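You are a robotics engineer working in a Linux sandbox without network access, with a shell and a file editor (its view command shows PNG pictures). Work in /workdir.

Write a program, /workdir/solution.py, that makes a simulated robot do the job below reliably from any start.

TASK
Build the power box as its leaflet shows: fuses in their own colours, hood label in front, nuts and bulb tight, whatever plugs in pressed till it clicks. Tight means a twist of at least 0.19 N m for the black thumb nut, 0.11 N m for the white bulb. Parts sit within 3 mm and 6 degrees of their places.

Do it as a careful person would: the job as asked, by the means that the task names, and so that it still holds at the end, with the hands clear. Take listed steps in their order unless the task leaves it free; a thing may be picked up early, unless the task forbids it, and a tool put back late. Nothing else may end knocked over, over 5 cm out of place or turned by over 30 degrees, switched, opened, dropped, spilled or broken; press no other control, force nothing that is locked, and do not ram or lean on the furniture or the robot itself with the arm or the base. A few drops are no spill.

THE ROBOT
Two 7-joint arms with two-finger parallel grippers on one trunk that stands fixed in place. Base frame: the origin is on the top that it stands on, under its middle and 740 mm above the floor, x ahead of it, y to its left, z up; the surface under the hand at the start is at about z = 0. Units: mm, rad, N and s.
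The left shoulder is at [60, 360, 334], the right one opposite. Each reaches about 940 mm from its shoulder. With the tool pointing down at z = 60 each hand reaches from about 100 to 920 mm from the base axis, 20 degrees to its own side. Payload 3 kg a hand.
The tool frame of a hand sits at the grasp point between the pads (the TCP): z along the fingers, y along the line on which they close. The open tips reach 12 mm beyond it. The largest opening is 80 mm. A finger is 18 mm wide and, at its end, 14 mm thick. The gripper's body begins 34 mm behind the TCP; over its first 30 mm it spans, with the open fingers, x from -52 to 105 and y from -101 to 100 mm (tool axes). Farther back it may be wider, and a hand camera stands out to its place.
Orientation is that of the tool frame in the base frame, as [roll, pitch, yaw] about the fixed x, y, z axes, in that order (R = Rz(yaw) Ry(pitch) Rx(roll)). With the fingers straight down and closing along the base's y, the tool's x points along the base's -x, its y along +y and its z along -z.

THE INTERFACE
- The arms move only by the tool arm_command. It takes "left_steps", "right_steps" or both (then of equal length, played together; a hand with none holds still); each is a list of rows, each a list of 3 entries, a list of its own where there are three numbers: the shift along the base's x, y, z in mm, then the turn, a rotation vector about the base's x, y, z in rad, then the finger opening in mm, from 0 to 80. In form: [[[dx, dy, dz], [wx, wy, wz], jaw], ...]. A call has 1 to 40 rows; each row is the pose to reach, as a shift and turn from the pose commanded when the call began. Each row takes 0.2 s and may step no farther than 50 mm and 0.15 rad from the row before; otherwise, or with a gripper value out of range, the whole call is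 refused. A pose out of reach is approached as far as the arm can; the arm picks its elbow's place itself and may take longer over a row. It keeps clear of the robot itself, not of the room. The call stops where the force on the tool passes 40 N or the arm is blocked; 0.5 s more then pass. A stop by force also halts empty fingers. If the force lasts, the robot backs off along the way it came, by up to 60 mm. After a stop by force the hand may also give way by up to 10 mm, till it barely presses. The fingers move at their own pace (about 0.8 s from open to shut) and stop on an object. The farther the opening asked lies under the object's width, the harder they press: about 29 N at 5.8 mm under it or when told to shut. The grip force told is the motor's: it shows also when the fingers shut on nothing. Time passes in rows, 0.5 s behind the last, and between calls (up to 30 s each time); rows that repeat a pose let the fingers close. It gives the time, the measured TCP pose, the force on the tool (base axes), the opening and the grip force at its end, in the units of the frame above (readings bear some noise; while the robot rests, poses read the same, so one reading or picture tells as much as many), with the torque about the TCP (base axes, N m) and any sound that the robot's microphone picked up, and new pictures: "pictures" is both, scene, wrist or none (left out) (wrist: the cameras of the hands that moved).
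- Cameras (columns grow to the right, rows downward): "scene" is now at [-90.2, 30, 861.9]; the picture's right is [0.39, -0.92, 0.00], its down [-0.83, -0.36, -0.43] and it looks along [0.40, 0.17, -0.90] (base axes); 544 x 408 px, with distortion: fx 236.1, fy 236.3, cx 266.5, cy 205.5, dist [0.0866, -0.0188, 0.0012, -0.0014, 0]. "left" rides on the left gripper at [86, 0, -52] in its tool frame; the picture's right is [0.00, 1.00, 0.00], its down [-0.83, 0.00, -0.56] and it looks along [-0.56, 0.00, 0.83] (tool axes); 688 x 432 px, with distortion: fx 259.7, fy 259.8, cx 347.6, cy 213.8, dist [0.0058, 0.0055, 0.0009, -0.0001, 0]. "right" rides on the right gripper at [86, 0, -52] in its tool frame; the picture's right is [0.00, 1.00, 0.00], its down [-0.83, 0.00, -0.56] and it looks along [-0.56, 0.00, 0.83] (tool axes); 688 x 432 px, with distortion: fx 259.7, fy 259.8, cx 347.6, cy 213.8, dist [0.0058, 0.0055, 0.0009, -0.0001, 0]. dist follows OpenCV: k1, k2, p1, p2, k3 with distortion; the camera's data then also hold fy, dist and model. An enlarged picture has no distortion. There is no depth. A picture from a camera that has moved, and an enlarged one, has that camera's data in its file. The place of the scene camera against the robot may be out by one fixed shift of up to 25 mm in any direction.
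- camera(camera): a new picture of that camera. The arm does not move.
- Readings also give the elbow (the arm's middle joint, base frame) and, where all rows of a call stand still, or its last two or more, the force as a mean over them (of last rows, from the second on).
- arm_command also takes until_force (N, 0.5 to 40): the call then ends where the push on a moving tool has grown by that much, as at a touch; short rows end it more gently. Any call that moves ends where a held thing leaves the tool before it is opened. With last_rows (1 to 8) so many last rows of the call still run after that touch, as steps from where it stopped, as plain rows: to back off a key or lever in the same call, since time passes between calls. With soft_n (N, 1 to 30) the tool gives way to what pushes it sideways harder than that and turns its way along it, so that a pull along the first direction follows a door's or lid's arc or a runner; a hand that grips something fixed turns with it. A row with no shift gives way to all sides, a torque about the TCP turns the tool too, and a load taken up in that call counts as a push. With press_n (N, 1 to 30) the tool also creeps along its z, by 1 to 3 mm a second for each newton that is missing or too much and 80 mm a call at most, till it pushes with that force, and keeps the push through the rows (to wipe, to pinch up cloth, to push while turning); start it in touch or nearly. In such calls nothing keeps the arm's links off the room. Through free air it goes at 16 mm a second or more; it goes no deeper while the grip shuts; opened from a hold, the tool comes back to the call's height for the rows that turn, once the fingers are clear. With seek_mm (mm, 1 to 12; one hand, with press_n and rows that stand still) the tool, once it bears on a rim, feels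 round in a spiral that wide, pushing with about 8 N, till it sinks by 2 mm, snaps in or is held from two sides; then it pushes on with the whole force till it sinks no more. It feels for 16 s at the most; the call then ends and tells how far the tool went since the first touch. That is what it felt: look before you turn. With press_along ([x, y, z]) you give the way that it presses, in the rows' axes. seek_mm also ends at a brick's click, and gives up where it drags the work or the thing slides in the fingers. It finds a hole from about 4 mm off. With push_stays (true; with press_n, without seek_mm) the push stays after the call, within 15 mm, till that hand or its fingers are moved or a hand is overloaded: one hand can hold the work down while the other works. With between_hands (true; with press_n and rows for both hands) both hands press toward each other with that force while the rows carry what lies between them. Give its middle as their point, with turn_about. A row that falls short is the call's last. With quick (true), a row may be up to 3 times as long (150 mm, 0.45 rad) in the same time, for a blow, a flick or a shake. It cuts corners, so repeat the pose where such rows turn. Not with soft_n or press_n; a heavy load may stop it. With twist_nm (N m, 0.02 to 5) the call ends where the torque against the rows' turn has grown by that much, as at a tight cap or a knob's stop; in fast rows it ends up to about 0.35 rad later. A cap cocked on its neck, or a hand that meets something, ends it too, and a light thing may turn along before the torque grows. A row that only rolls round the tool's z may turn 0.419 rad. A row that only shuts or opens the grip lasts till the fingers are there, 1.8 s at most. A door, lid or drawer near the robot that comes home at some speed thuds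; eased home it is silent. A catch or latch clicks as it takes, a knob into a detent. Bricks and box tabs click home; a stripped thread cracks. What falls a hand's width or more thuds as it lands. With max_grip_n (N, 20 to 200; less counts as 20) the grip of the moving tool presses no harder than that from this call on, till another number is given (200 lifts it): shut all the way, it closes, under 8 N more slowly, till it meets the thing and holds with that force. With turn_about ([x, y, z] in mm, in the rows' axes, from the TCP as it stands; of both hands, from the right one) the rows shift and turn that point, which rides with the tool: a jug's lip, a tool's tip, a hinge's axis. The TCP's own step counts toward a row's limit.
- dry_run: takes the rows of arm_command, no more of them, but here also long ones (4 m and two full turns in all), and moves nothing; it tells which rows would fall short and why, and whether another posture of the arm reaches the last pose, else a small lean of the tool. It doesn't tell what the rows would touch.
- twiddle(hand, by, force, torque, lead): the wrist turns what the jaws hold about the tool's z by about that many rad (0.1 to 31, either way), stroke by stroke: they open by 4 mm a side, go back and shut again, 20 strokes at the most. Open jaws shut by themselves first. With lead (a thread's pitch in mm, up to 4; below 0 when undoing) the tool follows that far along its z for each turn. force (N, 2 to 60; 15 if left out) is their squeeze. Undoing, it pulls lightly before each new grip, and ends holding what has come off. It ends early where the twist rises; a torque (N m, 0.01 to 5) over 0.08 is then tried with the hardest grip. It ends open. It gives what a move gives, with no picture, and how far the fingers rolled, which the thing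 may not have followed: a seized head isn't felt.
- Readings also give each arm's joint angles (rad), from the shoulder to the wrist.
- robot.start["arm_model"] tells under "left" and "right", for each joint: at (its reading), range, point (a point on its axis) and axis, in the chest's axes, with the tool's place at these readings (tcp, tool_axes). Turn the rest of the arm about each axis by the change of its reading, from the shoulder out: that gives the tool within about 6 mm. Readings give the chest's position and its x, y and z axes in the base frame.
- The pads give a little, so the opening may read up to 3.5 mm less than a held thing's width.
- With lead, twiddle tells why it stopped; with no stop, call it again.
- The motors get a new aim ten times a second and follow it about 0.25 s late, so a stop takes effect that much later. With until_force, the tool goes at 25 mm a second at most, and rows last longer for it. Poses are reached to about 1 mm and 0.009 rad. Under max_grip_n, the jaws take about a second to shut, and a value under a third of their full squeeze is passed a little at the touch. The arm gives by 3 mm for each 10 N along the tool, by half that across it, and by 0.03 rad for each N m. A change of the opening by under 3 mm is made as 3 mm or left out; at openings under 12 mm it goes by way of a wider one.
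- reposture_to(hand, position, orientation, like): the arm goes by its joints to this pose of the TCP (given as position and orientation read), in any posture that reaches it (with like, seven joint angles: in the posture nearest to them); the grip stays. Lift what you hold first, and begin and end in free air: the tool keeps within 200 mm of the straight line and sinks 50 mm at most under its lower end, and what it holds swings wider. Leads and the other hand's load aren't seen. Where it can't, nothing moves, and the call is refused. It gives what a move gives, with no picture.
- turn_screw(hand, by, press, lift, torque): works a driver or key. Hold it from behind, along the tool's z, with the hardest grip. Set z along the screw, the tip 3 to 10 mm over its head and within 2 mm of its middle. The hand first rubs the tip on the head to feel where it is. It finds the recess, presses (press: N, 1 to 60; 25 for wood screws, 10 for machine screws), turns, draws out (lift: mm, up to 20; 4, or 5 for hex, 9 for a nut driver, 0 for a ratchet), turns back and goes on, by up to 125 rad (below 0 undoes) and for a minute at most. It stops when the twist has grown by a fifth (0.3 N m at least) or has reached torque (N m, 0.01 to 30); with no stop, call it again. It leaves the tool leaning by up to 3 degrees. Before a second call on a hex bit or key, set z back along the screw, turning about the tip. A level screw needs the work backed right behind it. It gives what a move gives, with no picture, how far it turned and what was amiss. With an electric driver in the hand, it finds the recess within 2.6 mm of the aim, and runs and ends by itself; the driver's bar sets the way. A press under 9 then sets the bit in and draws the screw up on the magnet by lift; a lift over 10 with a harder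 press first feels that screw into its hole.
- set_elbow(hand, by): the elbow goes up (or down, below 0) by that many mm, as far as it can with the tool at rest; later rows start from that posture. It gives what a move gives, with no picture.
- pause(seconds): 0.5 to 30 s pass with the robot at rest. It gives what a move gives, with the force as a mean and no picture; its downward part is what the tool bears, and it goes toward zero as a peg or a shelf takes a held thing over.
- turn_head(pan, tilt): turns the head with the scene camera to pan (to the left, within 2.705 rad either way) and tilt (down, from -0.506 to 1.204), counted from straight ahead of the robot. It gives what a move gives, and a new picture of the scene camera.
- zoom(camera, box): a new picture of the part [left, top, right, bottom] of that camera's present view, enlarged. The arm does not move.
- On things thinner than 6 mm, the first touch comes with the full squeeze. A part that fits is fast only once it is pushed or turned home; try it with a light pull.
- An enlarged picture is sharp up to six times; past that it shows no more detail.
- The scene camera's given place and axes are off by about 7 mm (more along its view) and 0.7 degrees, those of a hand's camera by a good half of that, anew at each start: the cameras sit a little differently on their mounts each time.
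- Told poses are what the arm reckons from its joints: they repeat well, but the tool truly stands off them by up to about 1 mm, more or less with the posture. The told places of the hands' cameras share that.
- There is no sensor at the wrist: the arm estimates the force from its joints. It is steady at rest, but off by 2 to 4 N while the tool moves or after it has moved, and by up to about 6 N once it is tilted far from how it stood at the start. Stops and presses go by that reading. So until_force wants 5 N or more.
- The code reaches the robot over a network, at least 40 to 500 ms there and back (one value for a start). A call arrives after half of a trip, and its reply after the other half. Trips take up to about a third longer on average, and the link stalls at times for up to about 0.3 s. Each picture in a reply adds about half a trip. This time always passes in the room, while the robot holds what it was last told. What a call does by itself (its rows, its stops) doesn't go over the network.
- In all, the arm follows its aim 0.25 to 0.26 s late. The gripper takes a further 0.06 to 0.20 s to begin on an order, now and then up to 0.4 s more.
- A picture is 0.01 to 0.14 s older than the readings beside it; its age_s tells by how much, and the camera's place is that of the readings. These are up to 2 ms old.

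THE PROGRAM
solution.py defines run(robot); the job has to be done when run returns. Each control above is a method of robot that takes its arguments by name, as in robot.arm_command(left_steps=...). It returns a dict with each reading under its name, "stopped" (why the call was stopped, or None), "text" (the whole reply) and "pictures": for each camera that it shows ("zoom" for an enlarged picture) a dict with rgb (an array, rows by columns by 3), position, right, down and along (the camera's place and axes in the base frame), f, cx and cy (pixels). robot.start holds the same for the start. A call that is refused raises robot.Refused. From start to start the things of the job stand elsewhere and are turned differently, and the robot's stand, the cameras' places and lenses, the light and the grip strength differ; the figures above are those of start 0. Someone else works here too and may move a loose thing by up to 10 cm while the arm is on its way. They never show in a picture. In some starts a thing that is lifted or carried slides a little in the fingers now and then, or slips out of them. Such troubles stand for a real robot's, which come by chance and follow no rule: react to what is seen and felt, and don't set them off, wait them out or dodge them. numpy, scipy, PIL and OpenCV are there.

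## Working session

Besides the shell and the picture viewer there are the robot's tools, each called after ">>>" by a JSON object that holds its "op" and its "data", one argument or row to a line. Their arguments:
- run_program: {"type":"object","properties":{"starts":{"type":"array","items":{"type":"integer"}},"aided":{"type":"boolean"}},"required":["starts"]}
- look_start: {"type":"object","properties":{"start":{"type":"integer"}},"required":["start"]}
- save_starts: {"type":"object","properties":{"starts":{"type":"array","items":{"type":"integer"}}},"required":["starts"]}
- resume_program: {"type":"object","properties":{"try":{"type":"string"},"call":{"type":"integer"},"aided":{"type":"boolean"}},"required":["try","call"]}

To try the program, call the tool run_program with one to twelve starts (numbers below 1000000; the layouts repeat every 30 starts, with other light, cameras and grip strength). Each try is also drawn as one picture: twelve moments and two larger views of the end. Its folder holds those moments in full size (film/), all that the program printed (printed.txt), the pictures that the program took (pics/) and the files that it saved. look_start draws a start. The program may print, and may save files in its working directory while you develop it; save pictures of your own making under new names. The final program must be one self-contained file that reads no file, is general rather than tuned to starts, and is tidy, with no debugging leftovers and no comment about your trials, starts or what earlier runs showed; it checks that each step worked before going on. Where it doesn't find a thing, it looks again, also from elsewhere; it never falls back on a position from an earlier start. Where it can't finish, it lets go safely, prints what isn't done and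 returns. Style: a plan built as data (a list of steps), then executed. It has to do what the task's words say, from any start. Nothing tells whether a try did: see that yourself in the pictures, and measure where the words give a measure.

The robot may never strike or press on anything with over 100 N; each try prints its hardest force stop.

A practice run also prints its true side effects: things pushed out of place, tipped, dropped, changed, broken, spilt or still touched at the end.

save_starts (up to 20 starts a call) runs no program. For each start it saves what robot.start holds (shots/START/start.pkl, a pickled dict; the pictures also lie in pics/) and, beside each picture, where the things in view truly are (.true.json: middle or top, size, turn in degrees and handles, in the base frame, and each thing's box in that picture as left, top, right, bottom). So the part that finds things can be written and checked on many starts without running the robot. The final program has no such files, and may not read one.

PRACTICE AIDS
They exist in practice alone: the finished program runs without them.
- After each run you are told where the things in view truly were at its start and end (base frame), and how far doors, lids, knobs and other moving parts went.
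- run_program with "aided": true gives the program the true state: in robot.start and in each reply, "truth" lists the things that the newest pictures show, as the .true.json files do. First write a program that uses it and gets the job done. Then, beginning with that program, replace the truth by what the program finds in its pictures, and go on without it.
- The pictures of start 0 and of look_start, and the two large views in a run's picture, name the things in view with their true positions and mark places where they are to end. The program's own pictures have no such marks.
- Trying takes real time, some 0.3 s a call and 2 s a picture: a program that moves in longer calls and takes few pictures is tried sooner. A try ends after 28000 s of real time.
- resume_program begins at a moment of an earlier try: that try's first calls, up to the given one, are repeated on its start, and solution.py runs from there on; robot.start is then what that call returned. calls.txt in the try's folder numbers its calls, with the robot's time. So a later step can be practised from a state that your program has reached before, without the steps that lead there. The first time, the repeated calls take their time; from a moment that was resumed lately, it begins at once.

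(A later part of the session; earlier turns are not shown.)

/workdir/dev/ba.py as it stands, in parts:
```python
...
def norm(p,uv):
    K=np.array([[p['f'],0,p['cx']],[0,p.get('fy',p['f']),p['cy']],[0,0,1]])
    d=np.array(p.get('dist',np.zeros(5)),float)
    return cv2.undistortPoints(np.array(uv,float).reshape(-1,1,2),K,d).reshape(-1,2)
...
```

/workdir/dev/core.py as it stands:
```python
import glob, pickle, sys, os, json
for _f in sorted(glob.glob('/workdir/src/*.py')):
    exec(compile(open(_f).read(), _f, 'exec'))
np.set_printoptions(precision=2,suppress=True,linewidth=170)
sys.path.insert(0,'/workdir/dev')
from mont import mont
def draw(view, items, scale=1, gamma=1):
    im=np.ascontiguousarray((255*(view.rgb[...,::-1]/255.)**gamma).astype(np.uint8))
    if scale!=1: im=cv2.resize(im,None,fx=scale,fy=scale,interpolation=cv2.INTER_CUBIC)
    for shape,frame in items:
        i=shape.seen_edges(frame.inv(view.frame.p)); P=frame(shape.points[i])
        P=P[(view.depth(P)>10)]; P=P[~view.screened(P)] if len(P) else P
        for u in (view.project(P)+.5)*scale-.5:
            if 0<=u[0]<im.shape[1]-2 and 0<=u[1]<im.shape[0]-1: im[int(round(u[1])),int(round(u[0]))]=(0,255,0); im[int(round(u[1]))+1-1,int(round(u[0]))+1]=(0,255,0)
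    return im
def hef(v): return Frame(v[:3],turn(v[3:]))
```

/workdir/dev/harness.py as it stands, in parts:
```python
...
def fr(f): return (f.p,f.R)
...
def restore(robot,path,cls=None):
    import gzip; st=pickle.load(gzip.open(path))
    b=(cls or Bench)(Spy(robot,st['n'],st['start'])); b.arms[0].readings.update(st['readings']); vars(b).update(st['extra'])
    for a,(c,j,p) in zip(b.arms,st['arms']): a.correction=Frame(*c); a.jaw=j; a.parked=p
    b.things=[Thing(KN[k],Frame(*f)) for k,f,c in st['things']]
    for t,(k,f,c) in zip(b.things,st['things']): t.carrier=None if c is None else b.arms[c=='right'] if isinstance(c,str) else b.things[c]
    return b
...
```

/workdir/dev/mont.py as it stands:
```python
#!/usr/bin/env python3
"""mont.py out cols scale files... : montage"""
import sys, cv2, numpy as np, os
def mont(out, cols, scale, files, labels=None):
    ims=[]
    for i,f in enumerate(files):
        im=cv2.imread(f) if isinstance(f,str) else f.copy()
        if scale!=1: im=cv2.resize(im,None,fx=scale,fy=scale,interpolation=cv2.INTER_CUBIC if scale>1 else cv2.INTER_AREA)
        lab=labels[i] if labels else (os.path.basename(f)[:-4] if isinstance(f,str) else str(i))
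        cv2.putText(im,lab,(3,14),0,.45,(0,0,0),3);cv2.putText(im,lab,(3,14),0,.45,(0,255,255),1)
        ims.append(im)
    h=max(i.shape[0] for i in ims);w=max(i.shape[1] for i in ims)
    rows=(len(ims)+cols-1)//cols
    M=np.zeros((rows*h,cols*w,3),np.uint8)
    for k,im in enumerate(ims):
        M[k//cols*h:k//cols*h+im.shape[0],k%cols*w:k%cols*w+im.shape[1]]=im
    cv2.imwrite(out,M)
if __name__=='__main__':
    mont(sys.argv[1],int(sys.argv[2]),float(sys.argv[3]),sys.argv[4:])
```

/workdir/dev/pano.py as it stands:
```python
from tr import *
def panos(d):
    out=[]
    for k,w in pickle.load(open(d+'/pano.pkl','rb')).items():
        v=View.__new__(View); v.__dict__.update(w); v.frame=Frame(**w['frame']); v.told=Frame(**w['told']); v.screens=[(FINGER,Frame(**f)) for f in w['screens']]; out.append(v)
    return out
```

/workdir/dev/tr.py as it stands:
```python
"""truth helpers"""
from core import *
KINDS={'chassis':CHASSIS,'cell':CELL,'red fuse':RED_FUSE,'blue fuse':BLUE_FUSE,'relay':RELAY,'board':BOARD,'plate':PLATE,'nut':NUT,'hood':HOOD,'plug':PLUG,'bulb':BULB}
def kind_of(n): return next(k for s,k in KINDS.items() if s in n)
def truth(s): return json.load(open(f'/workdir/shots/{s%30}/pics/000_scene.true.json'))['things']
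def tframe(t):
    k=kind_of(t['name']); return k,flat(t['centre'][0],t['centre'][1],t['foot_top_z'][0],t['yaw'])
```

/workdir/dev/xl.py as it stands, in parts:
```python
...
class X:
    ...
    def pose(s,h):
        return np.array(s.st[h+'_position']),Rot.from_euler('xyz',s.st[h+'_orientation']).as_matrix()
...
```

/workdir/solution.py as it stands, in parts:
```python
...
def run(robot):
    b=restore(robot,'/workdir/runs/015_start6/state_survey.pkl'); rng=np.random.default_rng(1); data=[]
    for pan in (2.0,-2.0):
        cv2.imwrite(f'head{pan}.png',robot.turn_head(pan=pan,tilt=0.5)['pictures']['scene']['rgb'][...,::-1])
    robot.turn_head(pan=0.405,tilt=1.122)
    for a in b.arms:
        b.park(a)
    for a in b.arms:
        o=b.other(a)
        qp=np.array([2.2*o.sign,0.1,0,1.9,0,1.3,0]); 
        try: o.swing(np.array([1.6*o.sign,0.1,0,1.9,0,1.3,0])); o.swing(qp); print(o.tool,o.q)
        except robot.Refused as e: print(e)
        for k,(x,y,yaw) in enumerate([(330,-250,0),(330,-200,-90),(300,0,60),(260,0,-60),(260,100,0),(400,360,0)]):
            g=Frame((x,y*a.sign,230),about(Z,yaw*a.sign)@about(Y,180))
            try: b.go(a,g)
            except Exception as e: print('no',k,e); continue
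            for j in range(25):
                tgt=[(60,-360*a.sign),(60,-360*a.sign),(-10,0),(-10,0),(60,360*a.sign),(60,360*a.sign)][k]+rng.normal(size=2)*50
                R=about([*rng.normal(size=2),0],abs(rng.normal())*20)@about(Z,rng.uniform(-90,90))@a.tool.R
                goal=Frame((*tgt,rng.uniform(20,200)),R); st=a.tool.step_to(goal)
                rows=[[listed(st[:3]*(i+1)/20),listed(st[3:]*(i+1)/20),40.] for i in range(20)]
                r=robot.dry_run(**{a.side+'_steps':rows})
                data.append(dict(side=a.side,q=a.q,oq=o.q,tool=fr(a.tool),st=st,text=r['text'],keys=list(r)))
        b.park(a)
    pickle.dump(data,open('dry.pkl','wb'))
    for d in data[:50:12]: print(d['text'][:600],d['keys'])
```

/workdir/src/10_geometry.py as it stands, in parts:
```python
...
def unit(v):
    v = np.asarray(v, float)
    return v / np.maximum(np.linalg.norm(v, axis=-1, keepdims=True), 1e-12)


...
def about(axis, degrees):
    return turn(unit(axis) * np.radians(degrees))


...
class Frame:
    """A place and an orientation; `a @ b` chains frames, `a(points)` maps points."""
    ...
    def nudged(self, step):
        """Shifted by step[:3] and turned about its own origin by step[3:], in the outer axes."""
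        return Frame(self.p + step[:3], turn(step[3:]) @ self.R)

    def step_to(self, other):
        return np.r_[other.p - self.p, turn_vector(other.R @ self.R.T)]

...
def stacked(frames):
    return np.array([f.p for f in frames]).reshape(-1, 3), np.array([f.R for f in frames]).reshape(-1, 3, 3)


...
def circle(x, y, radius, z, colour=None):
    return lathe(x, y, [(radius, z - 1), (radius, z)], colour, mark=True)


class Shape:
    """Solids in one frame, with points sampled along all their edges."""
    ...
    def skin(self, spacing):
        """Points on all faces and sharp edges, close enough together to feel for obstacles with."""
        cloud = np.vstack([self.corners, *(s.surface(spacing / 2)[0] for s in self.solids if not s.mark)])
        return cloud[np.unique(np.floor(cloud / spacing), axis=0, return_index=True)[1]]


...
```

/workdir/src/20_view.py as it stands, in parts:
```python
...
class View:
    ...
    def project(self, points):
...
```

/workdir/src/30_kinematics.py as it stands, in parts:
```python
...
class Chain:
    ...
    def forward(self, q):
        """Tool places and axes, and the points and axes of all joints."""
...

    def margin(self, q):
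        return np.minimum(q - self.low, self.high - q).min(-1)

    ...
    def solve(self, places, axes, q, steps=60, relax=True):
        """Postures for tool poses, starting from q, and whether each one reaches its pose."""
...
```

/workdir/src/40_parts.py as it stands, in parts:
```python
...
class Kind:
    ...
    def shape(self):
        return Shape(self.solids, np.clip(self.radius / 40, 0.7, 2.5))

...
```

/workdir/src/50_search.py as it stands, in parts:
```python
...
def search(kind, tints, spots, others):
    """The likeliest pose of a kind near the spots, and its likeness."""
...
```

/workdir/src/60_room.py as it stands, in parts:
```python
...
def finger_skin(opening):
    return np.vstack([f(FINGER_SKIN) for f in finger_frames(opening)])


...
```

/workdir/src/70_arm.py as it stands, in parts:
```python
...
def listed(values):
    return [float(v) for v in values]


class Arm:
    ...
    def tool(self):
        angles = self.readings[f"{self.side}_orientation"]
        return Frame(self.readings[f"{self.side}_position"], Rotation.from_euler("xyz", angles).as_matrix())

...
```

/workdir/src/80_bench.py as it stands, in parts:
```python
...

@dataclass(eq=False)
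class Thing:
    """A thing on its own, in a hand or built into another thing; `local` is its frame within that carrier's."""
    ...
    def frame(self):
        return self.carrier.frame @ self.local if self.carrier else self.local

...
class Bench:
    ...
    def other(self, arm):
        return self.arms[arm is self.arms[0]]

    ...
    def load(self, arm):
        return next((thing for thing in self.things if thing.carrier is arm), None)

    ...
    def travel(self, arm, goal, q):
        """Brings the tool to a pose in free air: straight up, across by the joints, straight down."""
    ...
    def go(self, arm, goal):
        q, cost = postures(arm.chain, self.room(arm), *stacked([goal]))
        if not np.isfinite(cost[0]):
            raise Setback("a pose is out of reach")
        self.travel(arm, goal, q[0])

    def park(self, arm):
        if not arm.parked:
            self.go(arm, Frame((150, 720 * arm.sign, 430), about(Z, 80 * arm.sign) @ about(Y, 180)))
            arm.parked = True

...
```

>>> {"op": "resume_program", "data": {
  "try": "runs/015_start6",
  "call": 32
}}

```text
start 6: the program crashed; ended at 135 s after 176 calls; force stops 0; side effects: none; picture: runs/016_start6/film.png
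truly, at the start (base frame, mm): power box chassis middle [312.0, 78.0, 51.0], turned -92.0 degrees; large blue cell middle [166.0, 91.0, 34.0], turned 48.0 degrees; large blue cell middle [136.0, -80.0, 34.0], turned 129.0 degrees; large blue cell middle [109.0, -218.0, 34.0], turned 75.0 degrees; large blue cell middle [49.0, -115.0, 34.0], turned 56.0 degrees; large blue cell middle [517.0, -337.0, 34.0], turned -159.0 degrees; large blue cell middle [283.0, -196.0, 34.0], turned 116.0 degrees; contact plate middle [460.0, 248.0, 9.0], turned -89.0 degrees; red fuse middle [469.0, -6.0, 25.0], turned -93.0 degrees; blue fuse middle [465.0, -66.0, 25.0], turned -93.0 degrees; yellow relay middle [551.0, -159.0, 20.0], turned -132.0 degrees; charger board middle [459.0, -174.0, 34.0], turned -93.0 degrees; black thumb nut middle [434.0, 107.0, 8.0], turned -42.0 degrees; black thumb nut middle [454.0, 56.0, 8.0], turned -81.0 degrees; orange hood middle [273.0, 470.0, 68.0], turned -86.0 degrees; red isolator plug middle [456.0, -225.0, 27.0], turned -93.0 degrees
truly, at the end (base frame, mm): power box chassis middle [312.0, 78.0, 51.0], turned -92.0 degrees; large blue cell middle [49.0, -115.0, 34.0], turned 56.0 degrees; large blue cell middle [517.0, -337.0, 34.0], turned -159.0 degrees; large blue cell middle [283.0, -196.0, 34.0], turned 116.0 degrees; contact plate middle [460.0, 248.0, 9.0], turned -89.0 degrees; red fuse middle [469.0, -6.0, 25.0], turned -93.0 degrees; blue fuse middle [465.0, -66.0, 25.0], turned -93.0 degrees; yellow relay middle [551.0, -159.0, 20.0], turned -132.0 degrees; charger board middle [459.0, -174.0, 34.0], turned -93.0 degrees; black thumb nut middle [434.0, 107.0, 8.0], turned -42.0 degrees; black thumb nut middle [454.0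, 56.0, 8.0], turned -81.0 degrees; orange hood middle [273.0, 470.0, 68.0], turned -86.0 degrees; red isolator plug middle [456.0, -225.0, 27.0], turned -93.0 degrees; white bulb middle [342.0, -287.0, 39.0], turned -115.0 degrees
[-263.1 -806.7  337.1] [ 53.9  -9.2 179.7] [-2.13  0.1  -0.07  1.9   0.01  1.3  -0.01]
it found no way there; nothing moved
no 0 there is no clear way
no 1 there is no clear way
no 2 there is no clear way
no 3 there is no clear way
no 4 there is no clear way
no 5 there is no clear way
Traceback (most recent call last):
  File "solution.py", line 26, in run
    b.park(a)
    ~~~~~~^^^
  File "/workdir/src/80_bench.py", line 77, in park
    self.go(arm, Frame((150, 720 * arm.sign, 430), about(Z, 80 * arm.sign) @ about(Y, 180)))
    ~~~~~~~^^^^^^^^^^^^^^^^^^^^^^^^^^^^^^^^^^^^^^^^^^^^^^^^^^^^^^^^^^^^^^^^^^^^^^^^^^^^^^^^^
  File "/workdir/src/80_bench.py", line 73, in go
    self.travel(arm, goal, q[0])
    ~~~~~~~~~~~^^^^^^^^^^^^^^^^^
  File "/workdir/src/80_bench.py", line 58, in travel
    raise Setback("there is no clear way")
core.Setback: there is no clear way
```

```bash
cd /workdir/runs/016_start6; cat log.txt | cut -c1-200 | tail -22; ls; rm -f ../../dev/v/a.png; python ../../dev/mont.py ../../dev/v/a.png 2 1 head*.png film/$(ls film | sed -n 6p) film/$(ls film | sed -n 12p)
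```

```text
34 arm_co l 1x(0.6 -0.4 0.1 r0.2 j16) -> t 39.2 [150.5, 719.2, 430.3] F [1.1, 0.8, -0.1] Tz 0.01 w 15.8 0.0  
35 repost r  -> t 42.5 [149.8, -720.3, 429.4] F [-0.9, -0.9, 0.8] Tz -0.12 w 16.3 0.1  
36 arm_co r 1x(0.2 0.3 0.6 r0.2 j16) -> t 43.5 [150.0, -720.3, 430.7] F [-1.0, -1.2, 0.7] Tz -0.16 w 16.3 0.2  
37 repost r  -> t 45.6 [42.9, -911.1, 336.9] F [-0.6, 0.5, -0.7] Tz -0.14 w 16.3 0.0  
38 repost r  -> t 48.3 [-263.1, -806.7, 337.1] F [0.7, 0.7, -0.4] Tz -0.1 w 16.3 0.0  
39 repost l  -> t 51.4 [591.6, 403.3, 372.4] F [0.9, -0.2, 0.8] Tz -0.05 w 15.8 0.0  
40 repost l  -> t 54.4 [329.5, -250.7, 230.0] F [2.1, -0.5, 1.9] Tz 0.09 w 15.8 0.0  
41 arm_co l 1x(0.5 0.7 0.0 r0.2 j16) -> t 55.4 [330.6, -249.0, 230.4] F [1.4, -1.0, 1.6] Tz 0.11 w 15.8 0.1  
42 repost l  -> t 66.6 [330.1, -199.5, 230.1] F [1.5, -0.2, 0.3] Tz 0.02 w 15.8 0.1  
43 arm_co l 1x(-0.1 -0.5 -0.1 r0.1 j16) -> t 67.6 [330.2, -201.0, 230.0] F [1.4, 0.2, 0.3] Tz -0.07 w 15.8 0.1  
44 repost l  -> t 79.9 [299.7, -0.1, 229.7] F [2.2, 1.2, 1.0] Tz 0.0 w 15.8 0.2  
45 arm_co l 1x(0.3 0.1 0.3 r0.3 j16) -> t 80.9 [300.4, 0.0, 230.3] F [2.2, 1.3, 1.1] Tz 0.14 w 15.8 0.2  
46 repost l  -> t 92.5 [260.3, 0.0, 229.9] F [1.2, 1.6, 1.2] Tz 0.14 w 15.8 0.0  
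47 arm_co l 1x(-0.3 0.0 0.1 r0.1 j16) -> t 93.5 [259.5, -0.1, 229.8] F [0.8, 1.3, 1.1] Tz 0.09 w 15.8 0.0  
48 repost l  -> t 104.0 [259.8, 100.1, 229.7] F [1.0, -0.4, 0.1] Tz -0.08 w 15.8 0.1  
49 arm_co l 1x(0.2 -0.1 0.3 r0.1 j16) -> t 105.0 [259.8, 100.2, 229.9] F [1.0, -0.6, 0.1] Tz -0.09 w 15.8 0.1  
50 repost l  -> t 115.6 [399.5, 360.3, 230.0] F [1.3, -0.6, 1.0] Tz 0.08 w 15.8 0.1  
51 arm_co l 1x(0.5 -0.3 0.0 r0.4 j16) -> t 116.6 [400.7, 359.7, 230.1] F [2.3, -0.3, 1.2] Tz 0.01 w 15.8 0.0  
52 repost l  -> t 127.7 [150.0, 720.1, 429.5] F [2.1, 0.5, -0.8] Tz 0.04 w 15.8 0.0  
53 arm_co l 1x(0.0 -0.1 0.5 r0.1 j16) -> t 128.7 [150.4, 719.8, 429.8] F [1.9, 0.1, -0.3] Tz 0.08 w 15.8 0.0  
54 repost l  -> t 134.3 [43.6, -191.4, 337.4] F [1.4, 1.0, 0.7] Tz -0.17 w 15.8 0.0  
55 reposture_to {'hand': 'left'} REFUSED it found no way there; nothing moved
calls.txt
film
film.png
head-2.0.png
head2.0.png
log.txt
pics
printed.txt
solution.py
```

View /workdir/dev/v/a.png

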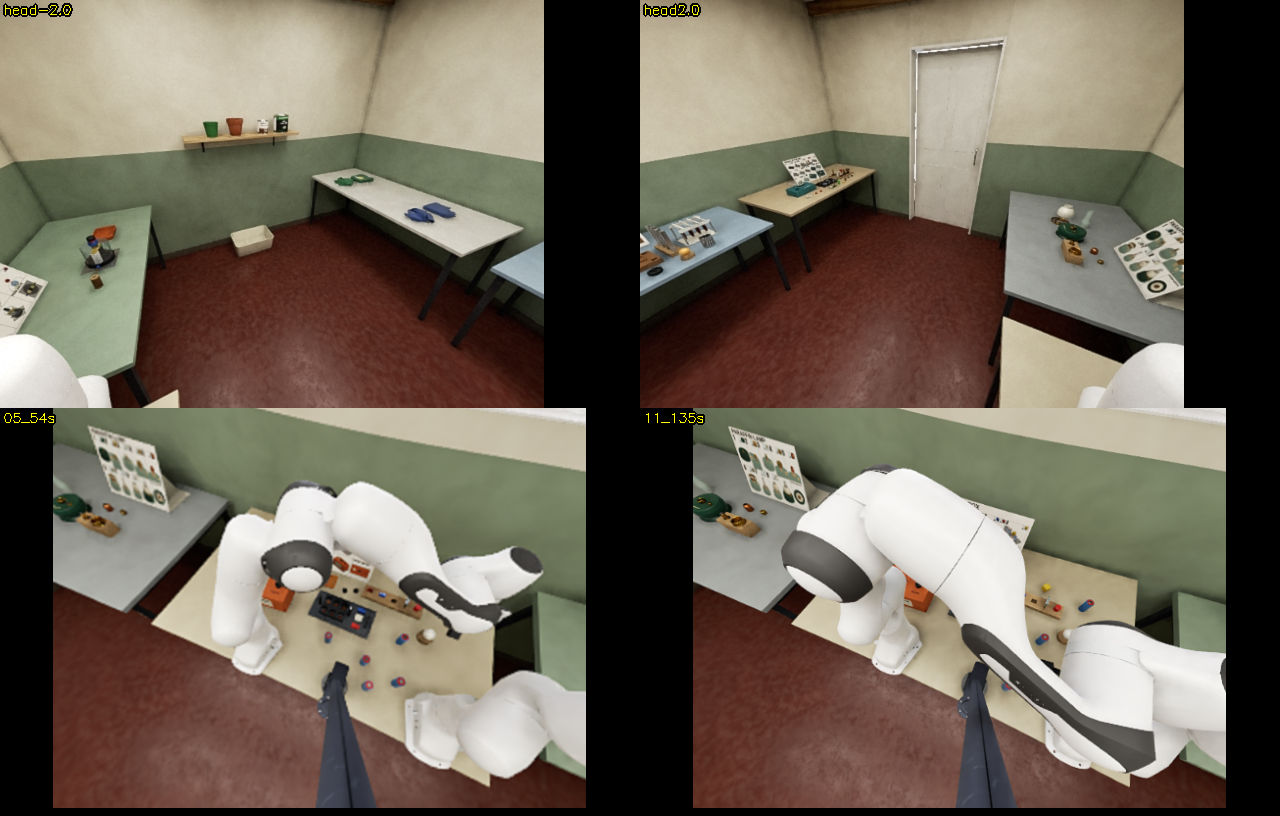

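```bash
cd /workdir; python - <<'EOF'
p='src/80_bench.py'; s=open(p).read()
s=s.replace('''            self.go(arm, Frame((150, 720 * arm.sign, 430), about(Z, 80 * arm.sign) @ about(Y, 180)))
''','''            self.travel(arm, arm.chain.pose(PARKED), PARKED)
''')
s=s.replace('''@dataclass(eq=False)
class Thing:''','''PARKED = np.array([-2.2, 0.05, 0, 1.85, 0, 1.25, 0])


@dataclass(eq=False)
class Thing:''')
open(p,'w').write(s)
p='src/30_kinematics.py'; s=open(p).read()
s=s.replace('''    def margin(self, q):''','''    def pose(self, q):
        (place,), (axes,), _, _ = self.forward(q[None])
        return Frame(place, axes)

    def margin(self, q):''')
open(p,'w').write(s)
s=open('solution.py').read()
a=s.index("    for pan in"); e=s.index("    for a in b.arms:")
s=s[:a]+s[e:]
a=s.index("        qp=np"); e=s.index("        for k,(x,y")
s=s[:a]+s[e:]
s=s.replace("range(25)","range(36)")
open('solution.py','w').write(s)
EOF
```

```text
(no output)
```

>>> {"op": "resume_program", "data": {
  "try": "runs/015_start6",
  "call": 32
}}

```text
start 6: the program ran to its end; ended at 260 s after 474 calls; force stops 0; side effects: none; picture: runs/017_start6/film.png
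truly, at the start (base frame, mm): power box chassis middle [312.0, 78.0, 51.0], turned -92.0 degrees; large blue cell middle [166.0, 91.0, 34.0], turned 48.0 degrees; large blue cell middle [136.0, -80.0, 34.0], turned 129.0 degrees; large blue cell middle [109.0, -218.0, 34.0], turned 75.0 degrees; large blue cell middle [49.0, -115.0, 34.0], turned 56.0 degrees; large blue cell middle [517.0, -337.0, 34.0], turned -159.0 degrees; large blue cell middle [283.0, -196.0, 34.0], turned 116.0 degrees; contact plate middle [460.0, 248.0, 9.0], turned -89.0 degrees; red fuse middle [469.0, -6.0, 25.0], turned -93.0 degrees; blue fuse middle [465.0, -66.0, 25.0], turned -93.0 degrees; yellow relay middle [551.0, -159.0, 20.0], turned -132.0 degrees; charger board middle [459.0, -174.0, 34.0], turned -93.0 degrees; black thumb nut middle [434.0, 107.0, 8.0], turned -42.0 degrees; black thumb nut middle [454.0, 56.0, 8.0], turned -81.0 degrees; orange hood middle [273.0, 470.0, 68.0], turned -86.0 degrees; red isolator plug middle [456.0, -225.0, 27.0], turned -93.0 degrees
truly, at the end (base frame, mm): power box chassis middle [312.0, 78.0, 51.0], turned -92.0 degrees; large blue cell middle [166.0, 91.0, 34.0], turned 48.0 degrees; large blue cell middle [136.0, -80.0, 34.0], turned 129.0 degrees; large blue cell middle [109.0, -218.0, 34.0], turned 75.0 degrees; large blue cell middle [49.0, -115.0, 34.0], turned 56.0 degrees; large blue cell middle [517.0, -337.0, 34.0], turned -159.0 degrees; large blue cell middle [283.0, -196.0, 34.0], turned 116.0 degrees; contact plate middle [460.0, 248.0, 9.0], turned -89.0 degrees; red fuse middle [469.0, -6.0, 25.0], turned -93.0 degrees; blue fuse middle [465.0, -66.0, 25.0], turned -93.0 degrees; yellow relay middle [551.0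, -159.0, 20.0], turned -132.0 degrees; charger board middle [459.0, -174.0, 34.0], turned -93.0 degrees; black thumb nut middle [434.0, 107.0, 8.0], turned -42.0 degrees; black thumb nut middle [454.0, 56.0, 8.0], turned -81.0 degrees; orange hood middle [273.0, 470.0, 68.0], turned -86.0 degrees; red isolator plug middle [456.0, -225.0, 27.0], turned -93.0 degrees
left hand would fall short: row 10, 11, 12, 13, 14, 15, 16, 17, 18, 19, 20 (row 10: the arm would meet the other arm; short by 13.0 mm and 0.017 rad; no clear posture reaches the last pose from here) ['stopped', 'text', 'left hand would fall short', 'pictures']
left hand would fall short: row 11, 12, 13, 14, 15, 16, 17, 18, 19, 20 (row 11: the arm would meet the other arm; short by 13.0 mm and 0.035 rad; no clear posture reaches the last pose from here) ['stopped', 'text', 'left hand would fall short', 'pictures']
left hand would fall short: row 15, 16, 17, 18, 19, 20 (row 15: the arm would meet the other arm; short by 12.0 mm and 0.017 rad; no clear posture reaches the last pose from here) ['stopped', 'text', 'left hand would fall short', 'pictures']
left hand would fall short: row 10, 11, 12, 13, 14, 15, 16, 17, 18, 19, 20 (row 10: the arm would meet the other arm; short by 5.0 mm and 0.0 rad; no clear posture reaches the last pose from here) ['stopped', 'text', 'left hand would fall short', 'pictures']
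left hand would fall short: row 11, 12, 13, 14, 15, 16, 17, 18, 19, 20 (row 11: the arm would meet the other arm; short by 12.0 mm and 0.017 rad; no clear posture reaches the last pose from here) ['stopped', 'text', 'left hand would fall short', 'pictures']
```

```bash
cd /workdir/dev; cat > selfc.py <<'EOF'
from harness import *
import re, collections
class R: Refused=Exception; start=None
b=restore(R,'/workdir/runs/015_start6/state_survey.pkl'); A={a.side:a for a in b.arms}
data=pickle.load(open('/workdir/runs/017_start6/dry.pkl','rb'))
S=[]
for d in data:
    m=re.search(r'\(row (\d+): (.*?); short by ([\d.]+) mm',d['text'])
    a=A[d['side']]; st=d['st']; t=Frame(*d['tool'])
    u=1 if not m else int(m[1])/20-float(m[3])/np.linalg.norm(st[:3])
    q=d['q'][None]
    for w in np.linspace(0,u,8)[1:]: q,ok=a.chain.solve(*stacked([t.nudged(st*w)]),q,8,relax=False)
    S.append(dict(side=d['side'],why=m[2] if m else 'free',q=q[0],oq=d['oq'],tool=t.nudged(st*u),ok=ok[0],u=u))
pickle.dump([dict(s,tool=fr(s['tool'])) for s in S],open('selfc.pkl','wb'))
print(collections.Counter((s['why'],bool(s['ok'])) for s in S))
for a in b.arms: print(a.side,a.chain.at,'\n',a.chain.points,'\n',a.chain.axes)
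EOF
python selfc.py
```

```text
Counter({('the arm would meet the other arm', True): 135, ("the arm would meet the robot's body", True): 135, ("the arm would meet the robot's body", False): 76, ('joint 2, 4 at its end (1 is at the shoulder)', False): 72, ('free', True): 8, ('free', False): 2, ('joint 4 at its end (1 is at the shoulder)', False): 2, ('joint 6, 7 at its end (1 is at the shoulder)', False): 1, ('joint 7 at its end (1 is at the shoulder)', False): 1})
left [ 0.7   0.09 -0.24  2.18  0.03  0.88  0.45] 
 [[ 60.07 359.99 333.9 ]
 [ 60.07 359.99 333.9 ]
 [ 81.67 341.88 648.7 ]
 [155.36 305.37 641.5 ]
 [468.83 153.41 460.1 ]
 [468.83 153.41 460.1 ]
 [548.22 115.59 353.  ]] 
 [[ 0.    0.   -1.  ]
 [ 0.64  0.77  0.  ]
 [-0.07  0.06 -1.  ]
 [ 0.45  0.89  0.02]
 [-0.7   0.33  0.64]
 [ 0.43  0.9  -0.  ]
 [ 0.    0.    1.  ]]
right [ 0.07 -0.34  0.06  2.55  0.03  0.94  0.12] 
 [[  59.93 -360.01  333.9 ]
 [  59.93 -360.01  333.9 ]
 [ -46.07 -367.99  631.5 ]
 [  30.93 -357.01  659.2 ]
 [ 385.54 -312.88  496.3 ]
 [ 385.54 -312.88  496.3 ]
 [ 472.44 -302.39  388.9 ]] 
 [[ 0.    0.    1.  ]
 [-0.07  1.    0.  ]
 [-0.34 -0.03  0.94]
 [-0.13  0.99 -0.02]
 [ 0.8   0.09 -0.6 ]
 [-0.12  0.99  0.  ]
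 [-0.    0.   -1.  ]]
```

```bash
cd /workdir/dev; cat > selfc2.py <<'EOF'
from harness import *
import collections
class R: Refused=Exception; start=None
b=restore(R,'/workdir/runs/015_start6/state_survey.pkl'); A={a.side:a for a in b.arms}
S=pickle.load(open('selfc.pkl','rb'))
def seg(a,b,n=9): return a+np.linspace(0,1,n)[:,None]*(np.array(b)-a)
def body(a,q):
    (p,),(R_,),(P,),(Ax,)=a.chain.forward(q[None]); s=-a.sign; up=unit(P[2]-P[1]); fa=Ax[4]*s; side=Ax[5]*s; T=Frame(p,R_)
    return {'col':(seg(P[0]*(1,1,.4),P[0]),56),'sh':(seg(P[0]-72*Ax[1],P[0]+72*Ax[1]),57),'up':(seg(P[0],P[2]),56),'elb':(seg(P[3]-55*Ax[3],P[3]+55*Ax[3]),56),
      'fa':(seg(P[4]-330*fa,P[4]-210*fa),56),'fb':(seg(P[4]-190*fa+25*side,P[4]-90*fa+75*side),42),'w5':(seg(P[4]-60*fa+78*side,P[4]+78*side,3),50),'l6':(seg(P[4],P[6],4),48),
      'l7':(T(seg(np.array([0,0,-250.]),(0,0,-150))),45),'palm':(T(PALM_SKIN),0),'fin':(T(finger_skin(40)),0)}
def dist(a,b_): return np.linalg.norm(a[0][:,None]-b_[0],axis=2).min()-a[1]-b_[1]
fixed={'mast':(seg(np.array(MAST[0],float),MAST[1],60),24),'mounts':(MOUNTS.shape.skin(8),0),'foot':(Shape([COLUMNS[2]]).skin(8),0)}
res=collections.defaultdict(list)
for s in S:
    if 'meet' not in s['why'] or not s['ok']: continue
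    a=A[s['side']]; me=body(a,s['q']); ob=body(b.other(a),s['oq'])
    if 'other' in s['why']: pairs={(m,'o'+o):dist(me[m],ob[o]) for m in me for o in ob}
    else:
        pairs={(m,o):dist(me[m],fixed[o]) for m in list(me)[3:] for o in fixed}; pairs.update({(m,'ocol'):dist(me[m],ob['col']) for m in me}); pairs.update({(m,o):dist(me[m],me[o]) for m in ('w5','l6','l7','palm','fin') for o in('col','sh')})
    k=min(pairs,key=pairs.get); res[(s['why'][-6:],)+k].append(round(pairs[k]))
for k,v in sorted(res.items()): print(k,sorted(v))
print([ (s['side'][0],np.round(s['tool'][0]).astype(int).tolist(),np.round(s['q'][[1,3]],1).tolist()) for s in S if 'meet' in s['why'] and not s['ok']][::6])
EOF
python selfc2.py
```

```text
('er arm', 'l7', 'osh') [14, 16, 17, 18, 18, 21]
('er arm', 'palm', 'ocol') [-22, -16, -15, -14, -13, -12, -11, -11, -10, -9, -8, -6, -6, -5, -5, -4, -4, -4, -3, -2, -2, -2, 0, 0, 1, 2, 2, 2, 2, 2, 3, 3, 3, 4, 4, 4, 5, 5, 5, 5, 6, 6, 6, 6, 7, 8, 8, 8, 9, 10, 10, 10, 10, 10, 11, 11, 11, 11, 11, 12, 13, 13, 13, 13, 13, 14, 14, 14, 14, 15, 15, 15, 15, 15, 16, 16, 16, 17, 18, 21]
('er arm', 'palm', 'osh') [-11, -10, -9, -9, -9, -9, -8, -8, -8, -7, -7, -7, -7, -7, -6, -5, -5, -4, -3, -3, -3, -2, -2, -1, -1, 0, 3, 3, 3, 4, 6, 7, 7, 7, 10, 11, 11, 12, 13, 14, 16, 17, 17, 17, 18, 19, 22]
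('er arm', 'w5', 'osh') [-1, 11]
('s body', 'fb', 'foot') [-22, 19]
('s body', 'fb', 'mast') [-35, -35, -35, -34, -30, -30, -28]
('s body', 'fin', 'ocol') [46]
('s body', 'l6', 'foot') [-45, -43, -41, -31, -31, -31, -30, -28, -25, -20, -19, -8]
('s body', 'l7', 'foot') [-44, -43, -41, -29, -29]
('s body', 'palm', 'mast') [-21, -20, -18, -18, -17, -17, -17, -17, -16, -16, -16, -15, -15, -15, -14, -14, -14, -13, -12, -10, -10, -9, -9, -9, -9, -6, -4]
('s body', 'palm', 'mounts') [1]
('s body', 'palm', 'ocol') [-4, 7, 13, 14, 20, 33, 40]
('s body', 'w5', 'foot') [-48, -48, -48, -48, -47, -47, -47, -47, -46, -46, -46, -46, -45, -45, -45, -44, -44, -44, -44, -44, -44, -44, -44, -44, -43, -43, -43, -43, -43, -42, -41, -41, -40, -40, -39, -39, -38, -37, -36, -35, -35, -35, -34, -34, -33, -32, -32, -31, -26, -25, -25, -24, -24, -24, -23, -22, -19, -18, -17, -17, -16, -10]
('s body', 'w5', 'mast') [-57, -56, -54, -52, -52, -45, -42, -42, -41, -40, -27]
[('l', [56, 54, 103], [-0.3, 3.0]), ('l', [312, 361, 200], [-0.8, 3.0]), ('l', [307, 360, 210], [-0.9, 3.0]), ('l', [322, 373, 183], [-0.7, 3.0]), ('l', [300, 339, 139], [-0.5, 3.0]), ('l', [172, 307, 183], [-0.8, 3.0]), ('l', [320, 346, 184], [-0.7, 3.0]), ('r', [325, -367, 195], [-0.7, 3.0]), ('r', [325, -374, 194], [-0.7, 3.0]), ('r', [325, -358, 211], [-0.8, 3.0]), ('r', [326, -363, 203], [-0.8, 3.0]), ('r', [276, -351, 212], [-0.9, 3.0]), ('r', [282, -364, 201], [-0.9, 3.0])]
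```

```bash
cd /workdir/dev; sed -i "s/,'foot':(Shape(\[COLUMNS\[2\]\]).skin(8),0)//" selfc2.py; python selfc2.py | grep -v "^\[" | grep body; sed 's/side=Ax\[5\]\*s;/side=-Ax[5]*s;/' selfc2.py > t2.py; python t2.py | grep -v "^\["|grep -v palm; cat >> selfc2.py <<'EOF'
for s in S:
    if 'body' in s['why'] and s['ok']:
        a=A[s['side']]; me=body(a,s['q']); pairs={(m):dist(me[m],fixed['mast']) for m in list(me)[3:]}; k=min(pairs,key=pairs.get)
        if pairs[k]<15 and k in('palm',): 
            P=me[k][0]; d=np.linalg.norm(P[:,None]-fixed['mast'][0],axis=2).min(1); print(np.round(P[d.argmin()]),np.round(Frame(*s['tool']).inv(P[d.argmin()])),end=' ')
EOF
python selfc2.py | tail -1
```

```text
('s body', 'fb', 'mast') [-41, -39, -35, -35, -35, -34, -30, -30, -28, -27, -20]
('s body', 'fin', 'mast') [-10]
('s body', 'fin', 'ocol') [46]
('s body', 'l6', 'mast') [-32, -27, -19]
('s body', 'l7', 'mast') [-24, -22, -19]
('s body', 'palm', 'mast') [-21, -20, -19, -18, -18, -17, -17, -17, -17, -17, -17, -16, -16, -16, -16, -16, -16, -15, -15, -15, -15, -14, -14, -14, -13, -13, -13, -13, -12, -12, -12, -12, -12, -11, -11, -10, -10, -10, -9, -9, -9, -9, -8, -8, -7, -7, -6, -4, -3]
('s body', 'palm', 'mounts') [1]
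('s body', 'palm', 'ocol') [-4, 7, 13, 14, 20, 24, 33, 40]
('s body', 'w5', 'mast') [-57, -56, -54, -52, -52, -45, -42, -42, -42, -42, -41, -40, -36, -36, -35, -34, -34, -34, -33, -33, -33, -32, -32, -32, -31, -30, -29, -29, -27, -27, -27, -26, -26, -26, -26, -24, -24, -23, -23, -23, -22, -22, -21, -21, -20, -20, -19, -18, -18, -18, -18, -17, -16, -15, -14, -10, -6, -4]
('er arm', 'l7', 'osh') [14, 16, 17, 18, 18, 21]
('s body', 'fa', 'mast') [10, 20, 30, 30, 30, 40, 42, 43, 58]
('s body', 'fin', 'mast') [-10]
('s body', 'fin', 'mounts') [1, 1, 10]
('s body', 'fin', 'ocol') [46]
('s body', 'l6', 'mast') [-32, -27, -19, 0, 23, 48]
('s body', 'l7', 'mast') [-24, -22, -19]
('s body', 'w5', 'sh') [8, 12, 21]
[-21.  -0. 283.] [ 79.  12. -97.] [-18.  -6. 280.] [ 97.  16. -75.] [  3.   7. 138.] [110. -16. -47.] [-11.  -5. 216.] [110.  16. -47.] [ -0.   7. 206.] [ 15.  69. -39.] [ -3.   5. 177.] [110.   4. -50.] [ 17. -14. 128.] [  32. -101.  -85.] [-13.   1. 245.] [   8. -100.  -43.] [ -9.  12. 190.] [ 82. -16. -60.] [ -9.  -6. 234.] [ -32. -101. -110.] [-18.  -3. 276.] [  32.  -51. -110.] [-13.  11. 228.] [ 94. -13. -47.] [-13.  15. 201.] [ 96. -16. -75.] [  1.  -4. 164.] [  -8. -100.  -34.] [ -6.  -2. 190.] [110.  -9. -51.] [-14.  -6. 253.] [ 32. -71. -96.] [-16.   2. 282.] [  21. -101.  -96.] [ -6.  -0. 192.] [ 32. -41. -96.] [-11.   5. 234.] [   8. -100.  -43.] [  2.   2. 168.] [  14. -100.  -34.] [-11.   9. 179.] [110. -16. -47.] [-15.  -7. 278.] [  21. -101.  -60.] [-10.   1. 226.] [110. -14. -64.] [ -8.  -9. 201.] [ 31. -58. -84.] [  1.   6. 183.] [-52. -16. -46.] [ -8.   4. 216.] [ 73. -16. -87.] [-18.  -6. 228.] [110.  16. -47.] [-11.  -1. 268.] [ 27.  52. -73.] [-11.   6. 191.] [108. -16. -52.] [-10.  -3. 229.] [ -8. 100. -40.] [-14. -14. 200.] [103.  16. -60.] [ 11.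  -1. 113.] [110.  16. -47.] [  4. -12. 144.] [ 14. 100. -34.] [-17.   5. 212.] [  32.  101. -110.] [ -5.  -9. 166.] [-14. 100. -34.] [ -3.   5. 200.] [ -8. 100. -40.] [ -5.   0. 205.] [-14. 100. -34.] [-19.   1. 305.] [ 32.  90. -92.] [-12.  -2. 268.] [   9.  101. -102.] [  4.  -0. 165.] [  0. 100. -37.] [  3. -18. 141.] [-52.   1. -67.] [-17.  12. 229.] [ 14. 100. -34.] [-12. -10. 232.] [-52.  16. -46.] [-16.   0. 220.] [  32.   79. -102.] [  2.  -1. 173.] [-14. 100. -34.] [ 11.  -5. 140.] [ -8. 100. -40.] [-20.   5. 242.] [ 32.  49. -93.] [-17.   7. 243.] [ 14. 100. -34.] [  0.  -2. 186.] [  0. 100. -37.] [-16.  -7. 256.] [102.  16. -68.] 
```

```bash
cd /workdir/dev; sed -n '1,/^def dist/p' selfc2.py > t2.py; cat >> t2.py <<'EOF'
from scipy.optimize import least_squares
B=[body(A[s['side']],s['q']) for s in S if 'body' in s['why'] and s['ok'] and abs(s['tool'][0][1])<230]
def f(p,names=False):
    m=(seg(np.array([p[0],0,100.]),(p[1],0,860),120),p[2]); out=[]
    for me in B:
        pr={k:dist(me[k],m) for k in list(me)[3:]}; k=min(pr,key=pr.get); out.append((k,pr[k]))
    return out if names else np.array([v for k,v in out])
r=least_squares(f,[-20,-150,30],loss='soft_l1',f_scale=5,diff_step=1e-2); print(r.x)
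res=collections.defaultdict(list)
for k,v in f(r.x,True): res[k].append(round(v))
for k in res: print(k,sorted(res[k]))
# the stop of run 14
a=A['right']; import re
print([l for l in open('/workdir/runs/014_start0/calls.txt')][27:30])
EOF
python t2.py
```

```text
[  24.55 -159.91    3.15]
w5 [-37, -31, -31, -29, -24, -11, -9, -8, -8, -8, -8, -8, -8, -8, -7, -7, -7, -6, -6, -5, -3, -2, -2, -1, -1, -1, -1, 0, 0, 0, 1, 1, 1, 2, 2, 2, 3, 3, 3, 3, 4, 4, 4, 5, 5, 6, 9]
palm [-2, -2, -2, -1, -1, -1, -1, -1, -1, -1, -1, -1, -1, -1, -1, -1, -1, -1, 0, 0, 0, 0, 0, 0, 0, 0, 0, 0, 0, 0, 0, 0, 0, 1, 1, 1, 1, 1, 1, 1, 1, 1, 1, 1, 2, 3, 3, 3, 5, 5, 5, 5, 5, 6, 6, 7, 7, 7, 11]
fb [-4, -4, 2, 3, 5, 8, 9, 10, 11, 12, 18]
l6 [-15, -9, -9, -6, -4, -2, 8]
fin [1, 1]
['28 31.5 s zoom\n', '29 32.6 s arm_command\n', '30 32.7 s zoom\n']
```

```bash
cd /workdir/dev; rm -f v/a.png; cat > t.py <<'EOF'
from pano import *
ims=[]
for v in panos('/workdir/runs/010_start21'):
    im=draw(v,[],gamma=.6)
    for (a,b),c in ((((-5,0,100),(-80,0,860)),(0,255,0)),(((-8,0,100),(-190,0,860)),(0,0,255))):
        for t in np.arange(0,.5,50/760):
            u=v.project(np.array(a)+t*np.subtract(b,a)); cv2.circle(im,tuple(u.astype(int)),3,c,-1)
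    u=v.project(np.array([0,0,100.])).astype(int); print(v.frame.p,u)
    ims.append(im[max(0,u[1]-350):u[1]+250,max(0,u[0]-350):u[0]+350])
mont('v/a.png',2,1,ims)
EOF
python t.py
```

```text
[320.97 296.54 555.63] [541  98]
[ 317.65 -301.79  557.78] [1560  103]
```

View /workdir/dev/v/a.png

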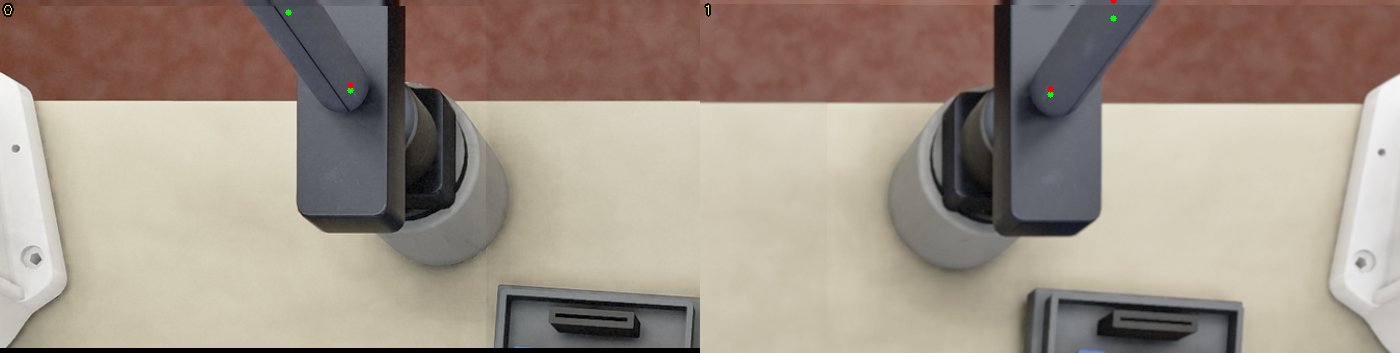

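```bash
cd /workdir; cat > solution.py <<'EOF'
import sys; sys.path.insert(0,'/workdir/dev')
from harness import *
def run(robot):
    b=restore(robot,'/workdir/runs/015_start6/state_survey.pkl'); rng=np.random.default_rng(1); data=[]
    for a in b.arms:
        b.park(a)
    for a in b.arms:
        o=b.other(a)
        for k,(x,y,yaw) in enumerate([(300,-200,0),(300,-200,-90),(300,-200,70),(230,0,0),(230,0,-80)]):
            g=Frame((x,y*a.sign,200),about(Z,yaw*a.sign)@about(Y,180))
            try: b.go(a,g)
            except Exception as e: print('no',k,e); continue
            for j in range(50):
                ang=rng.uniform(-10,95); 
                tgt=np.array((60,-360*a.sign))+rng.uniform(110,215)*np.array([np.cos(np.radians(ang)),np.sin(np.radians(ang))*a.sign]) if k<3 else rng.uniform(70,150)*np.array([np.cos(np.radians(ang)),np.sin(np.radians(ang))*a.sign])
                R=about([*rng.normal(size=2),0],abs(rng.normal())*10)@about(Z,rng.uniform(-45,45))@a.tool.R
                goal=Frame((*tgt,rng.uniform(110,150)),R); st=a.tool.step_to(goal)
                rows=[st*(i+1)/8 for i in range(8)]+[st-np.r_[0,0,(goal.p[2]-12)*(i+1)/8,0,0,0] for i in range(8)]
                r=robot.dry_run(**{a.side+'_steps':[[listed(w[:3]),listed(w[3:]),40.] for w in rows]})
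                data.append(dict(side=a.side,q=a.q,oq=o.q,tool=fr(a.tool),rows=rows,text=r['text']))
        b.park(a)
    pickle.dump(data,open('dry.pkl','wb'))
EOF
```

```text
(no output)
```

>>> {"op": "resume_program", "data": {
  "try": "runs/015_start6",
  "call": 32
}}

```text
start 6: the program ran to its end; ended at 303 s after 546 calls; force stops 0; side effects: none; picture: runs/018_start6/film.png
truly, at the start (base frame, mm): power box chassis middle [312.0, 78.0, 51.0], turned -92.0 degrees; large blue cell middle [166.0, 91.0, 34.0], turned 48.0 degrees; large blue cell middle [136.0, -80.0, 34.0], turned 129.0 degrees; large blue cell middle [109.0, -218.0, 34.0], turned 75.0 degrees; large blue cell middle [49.0, -115.0, 34.0], turned 56.0 degrees; large blue cell middle [517.0, -337.0, 34.0], turned -159.0 degrees; large blue cell middle [283.0, -196.0, 34.0], turned 116.0 degrees; contact plate middle [460.0, 248.0, 9.0], turned -89.0 degrees; red fuse middle [469.0, -6.0, 25.0], turned -93.0 degrees; blue fuse middle [465.0, -66.0, 25.0], turned -93.0 degrees; yellow relay middle [551.0, -159.0, 20.0], turned -132.0 degrees; charger board middle [459.0, -174.0, 34.0], turned -93.0 degrees; black thumb nut middle [434.0, 107.0, 8.0], turned -42.0 degrees; black thumb nut middle [454.0, 56.0, 8.0], turned -81.0 degrees; orange hood middle [273.0, 470.0, 68.0], turned -86.0 degrees; red isolator plug middle [456.0, -225.0, 27.0], turned -93.0 degrees
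truly, at the end (base frame, mm): power box chassis middle [312.0, 78.0, 51.0], turned -92.0 degrees; large blue cell middle [166.0, 91.0, 34.0], turned 48.0 degrees; large blue cell middle [136.0, -80.0, 34.0], turned 129.0 degrees; large blue cell middle [109.0, -218.0, 34.0], turned 75.0 degrees; large blue cell middle [49.0, -115.0, 34.0], turned 56.0 degrees; large blue cell middle [517.0, -337.0, 34.0], turned -159.0 degrees; large blue cell middle [283.0, -196.0, 34.0], turned 116.0 degrees; contact plate middle [460.0, 248.0, 9.0], turned -89.0 degrees; red fuse middle [469.0, -6.0, 25.0], turned -93.0 degrees; blue fuse middle [465.0, -66.0, 25.0], turned -93.0 degrees; yellow relay middle [551.0, -159.0, 20.0], turned -132.0 degrees; charger board middle [459.0, -174.0, 34.0], turned -93.0 degrees; black thumb nut middle [434.0, 107.0, 8.0], turned -42.0 degrees; black thumb nut middle [454.0, 56.0, 8.0], turned -81.0 degrees; orange hood middle [273.0, 470.0, 68.0], turned -86.0 degrees; red isolator plug middle [456.0, -225.0, 27.0], turned -93.0 degrees
```

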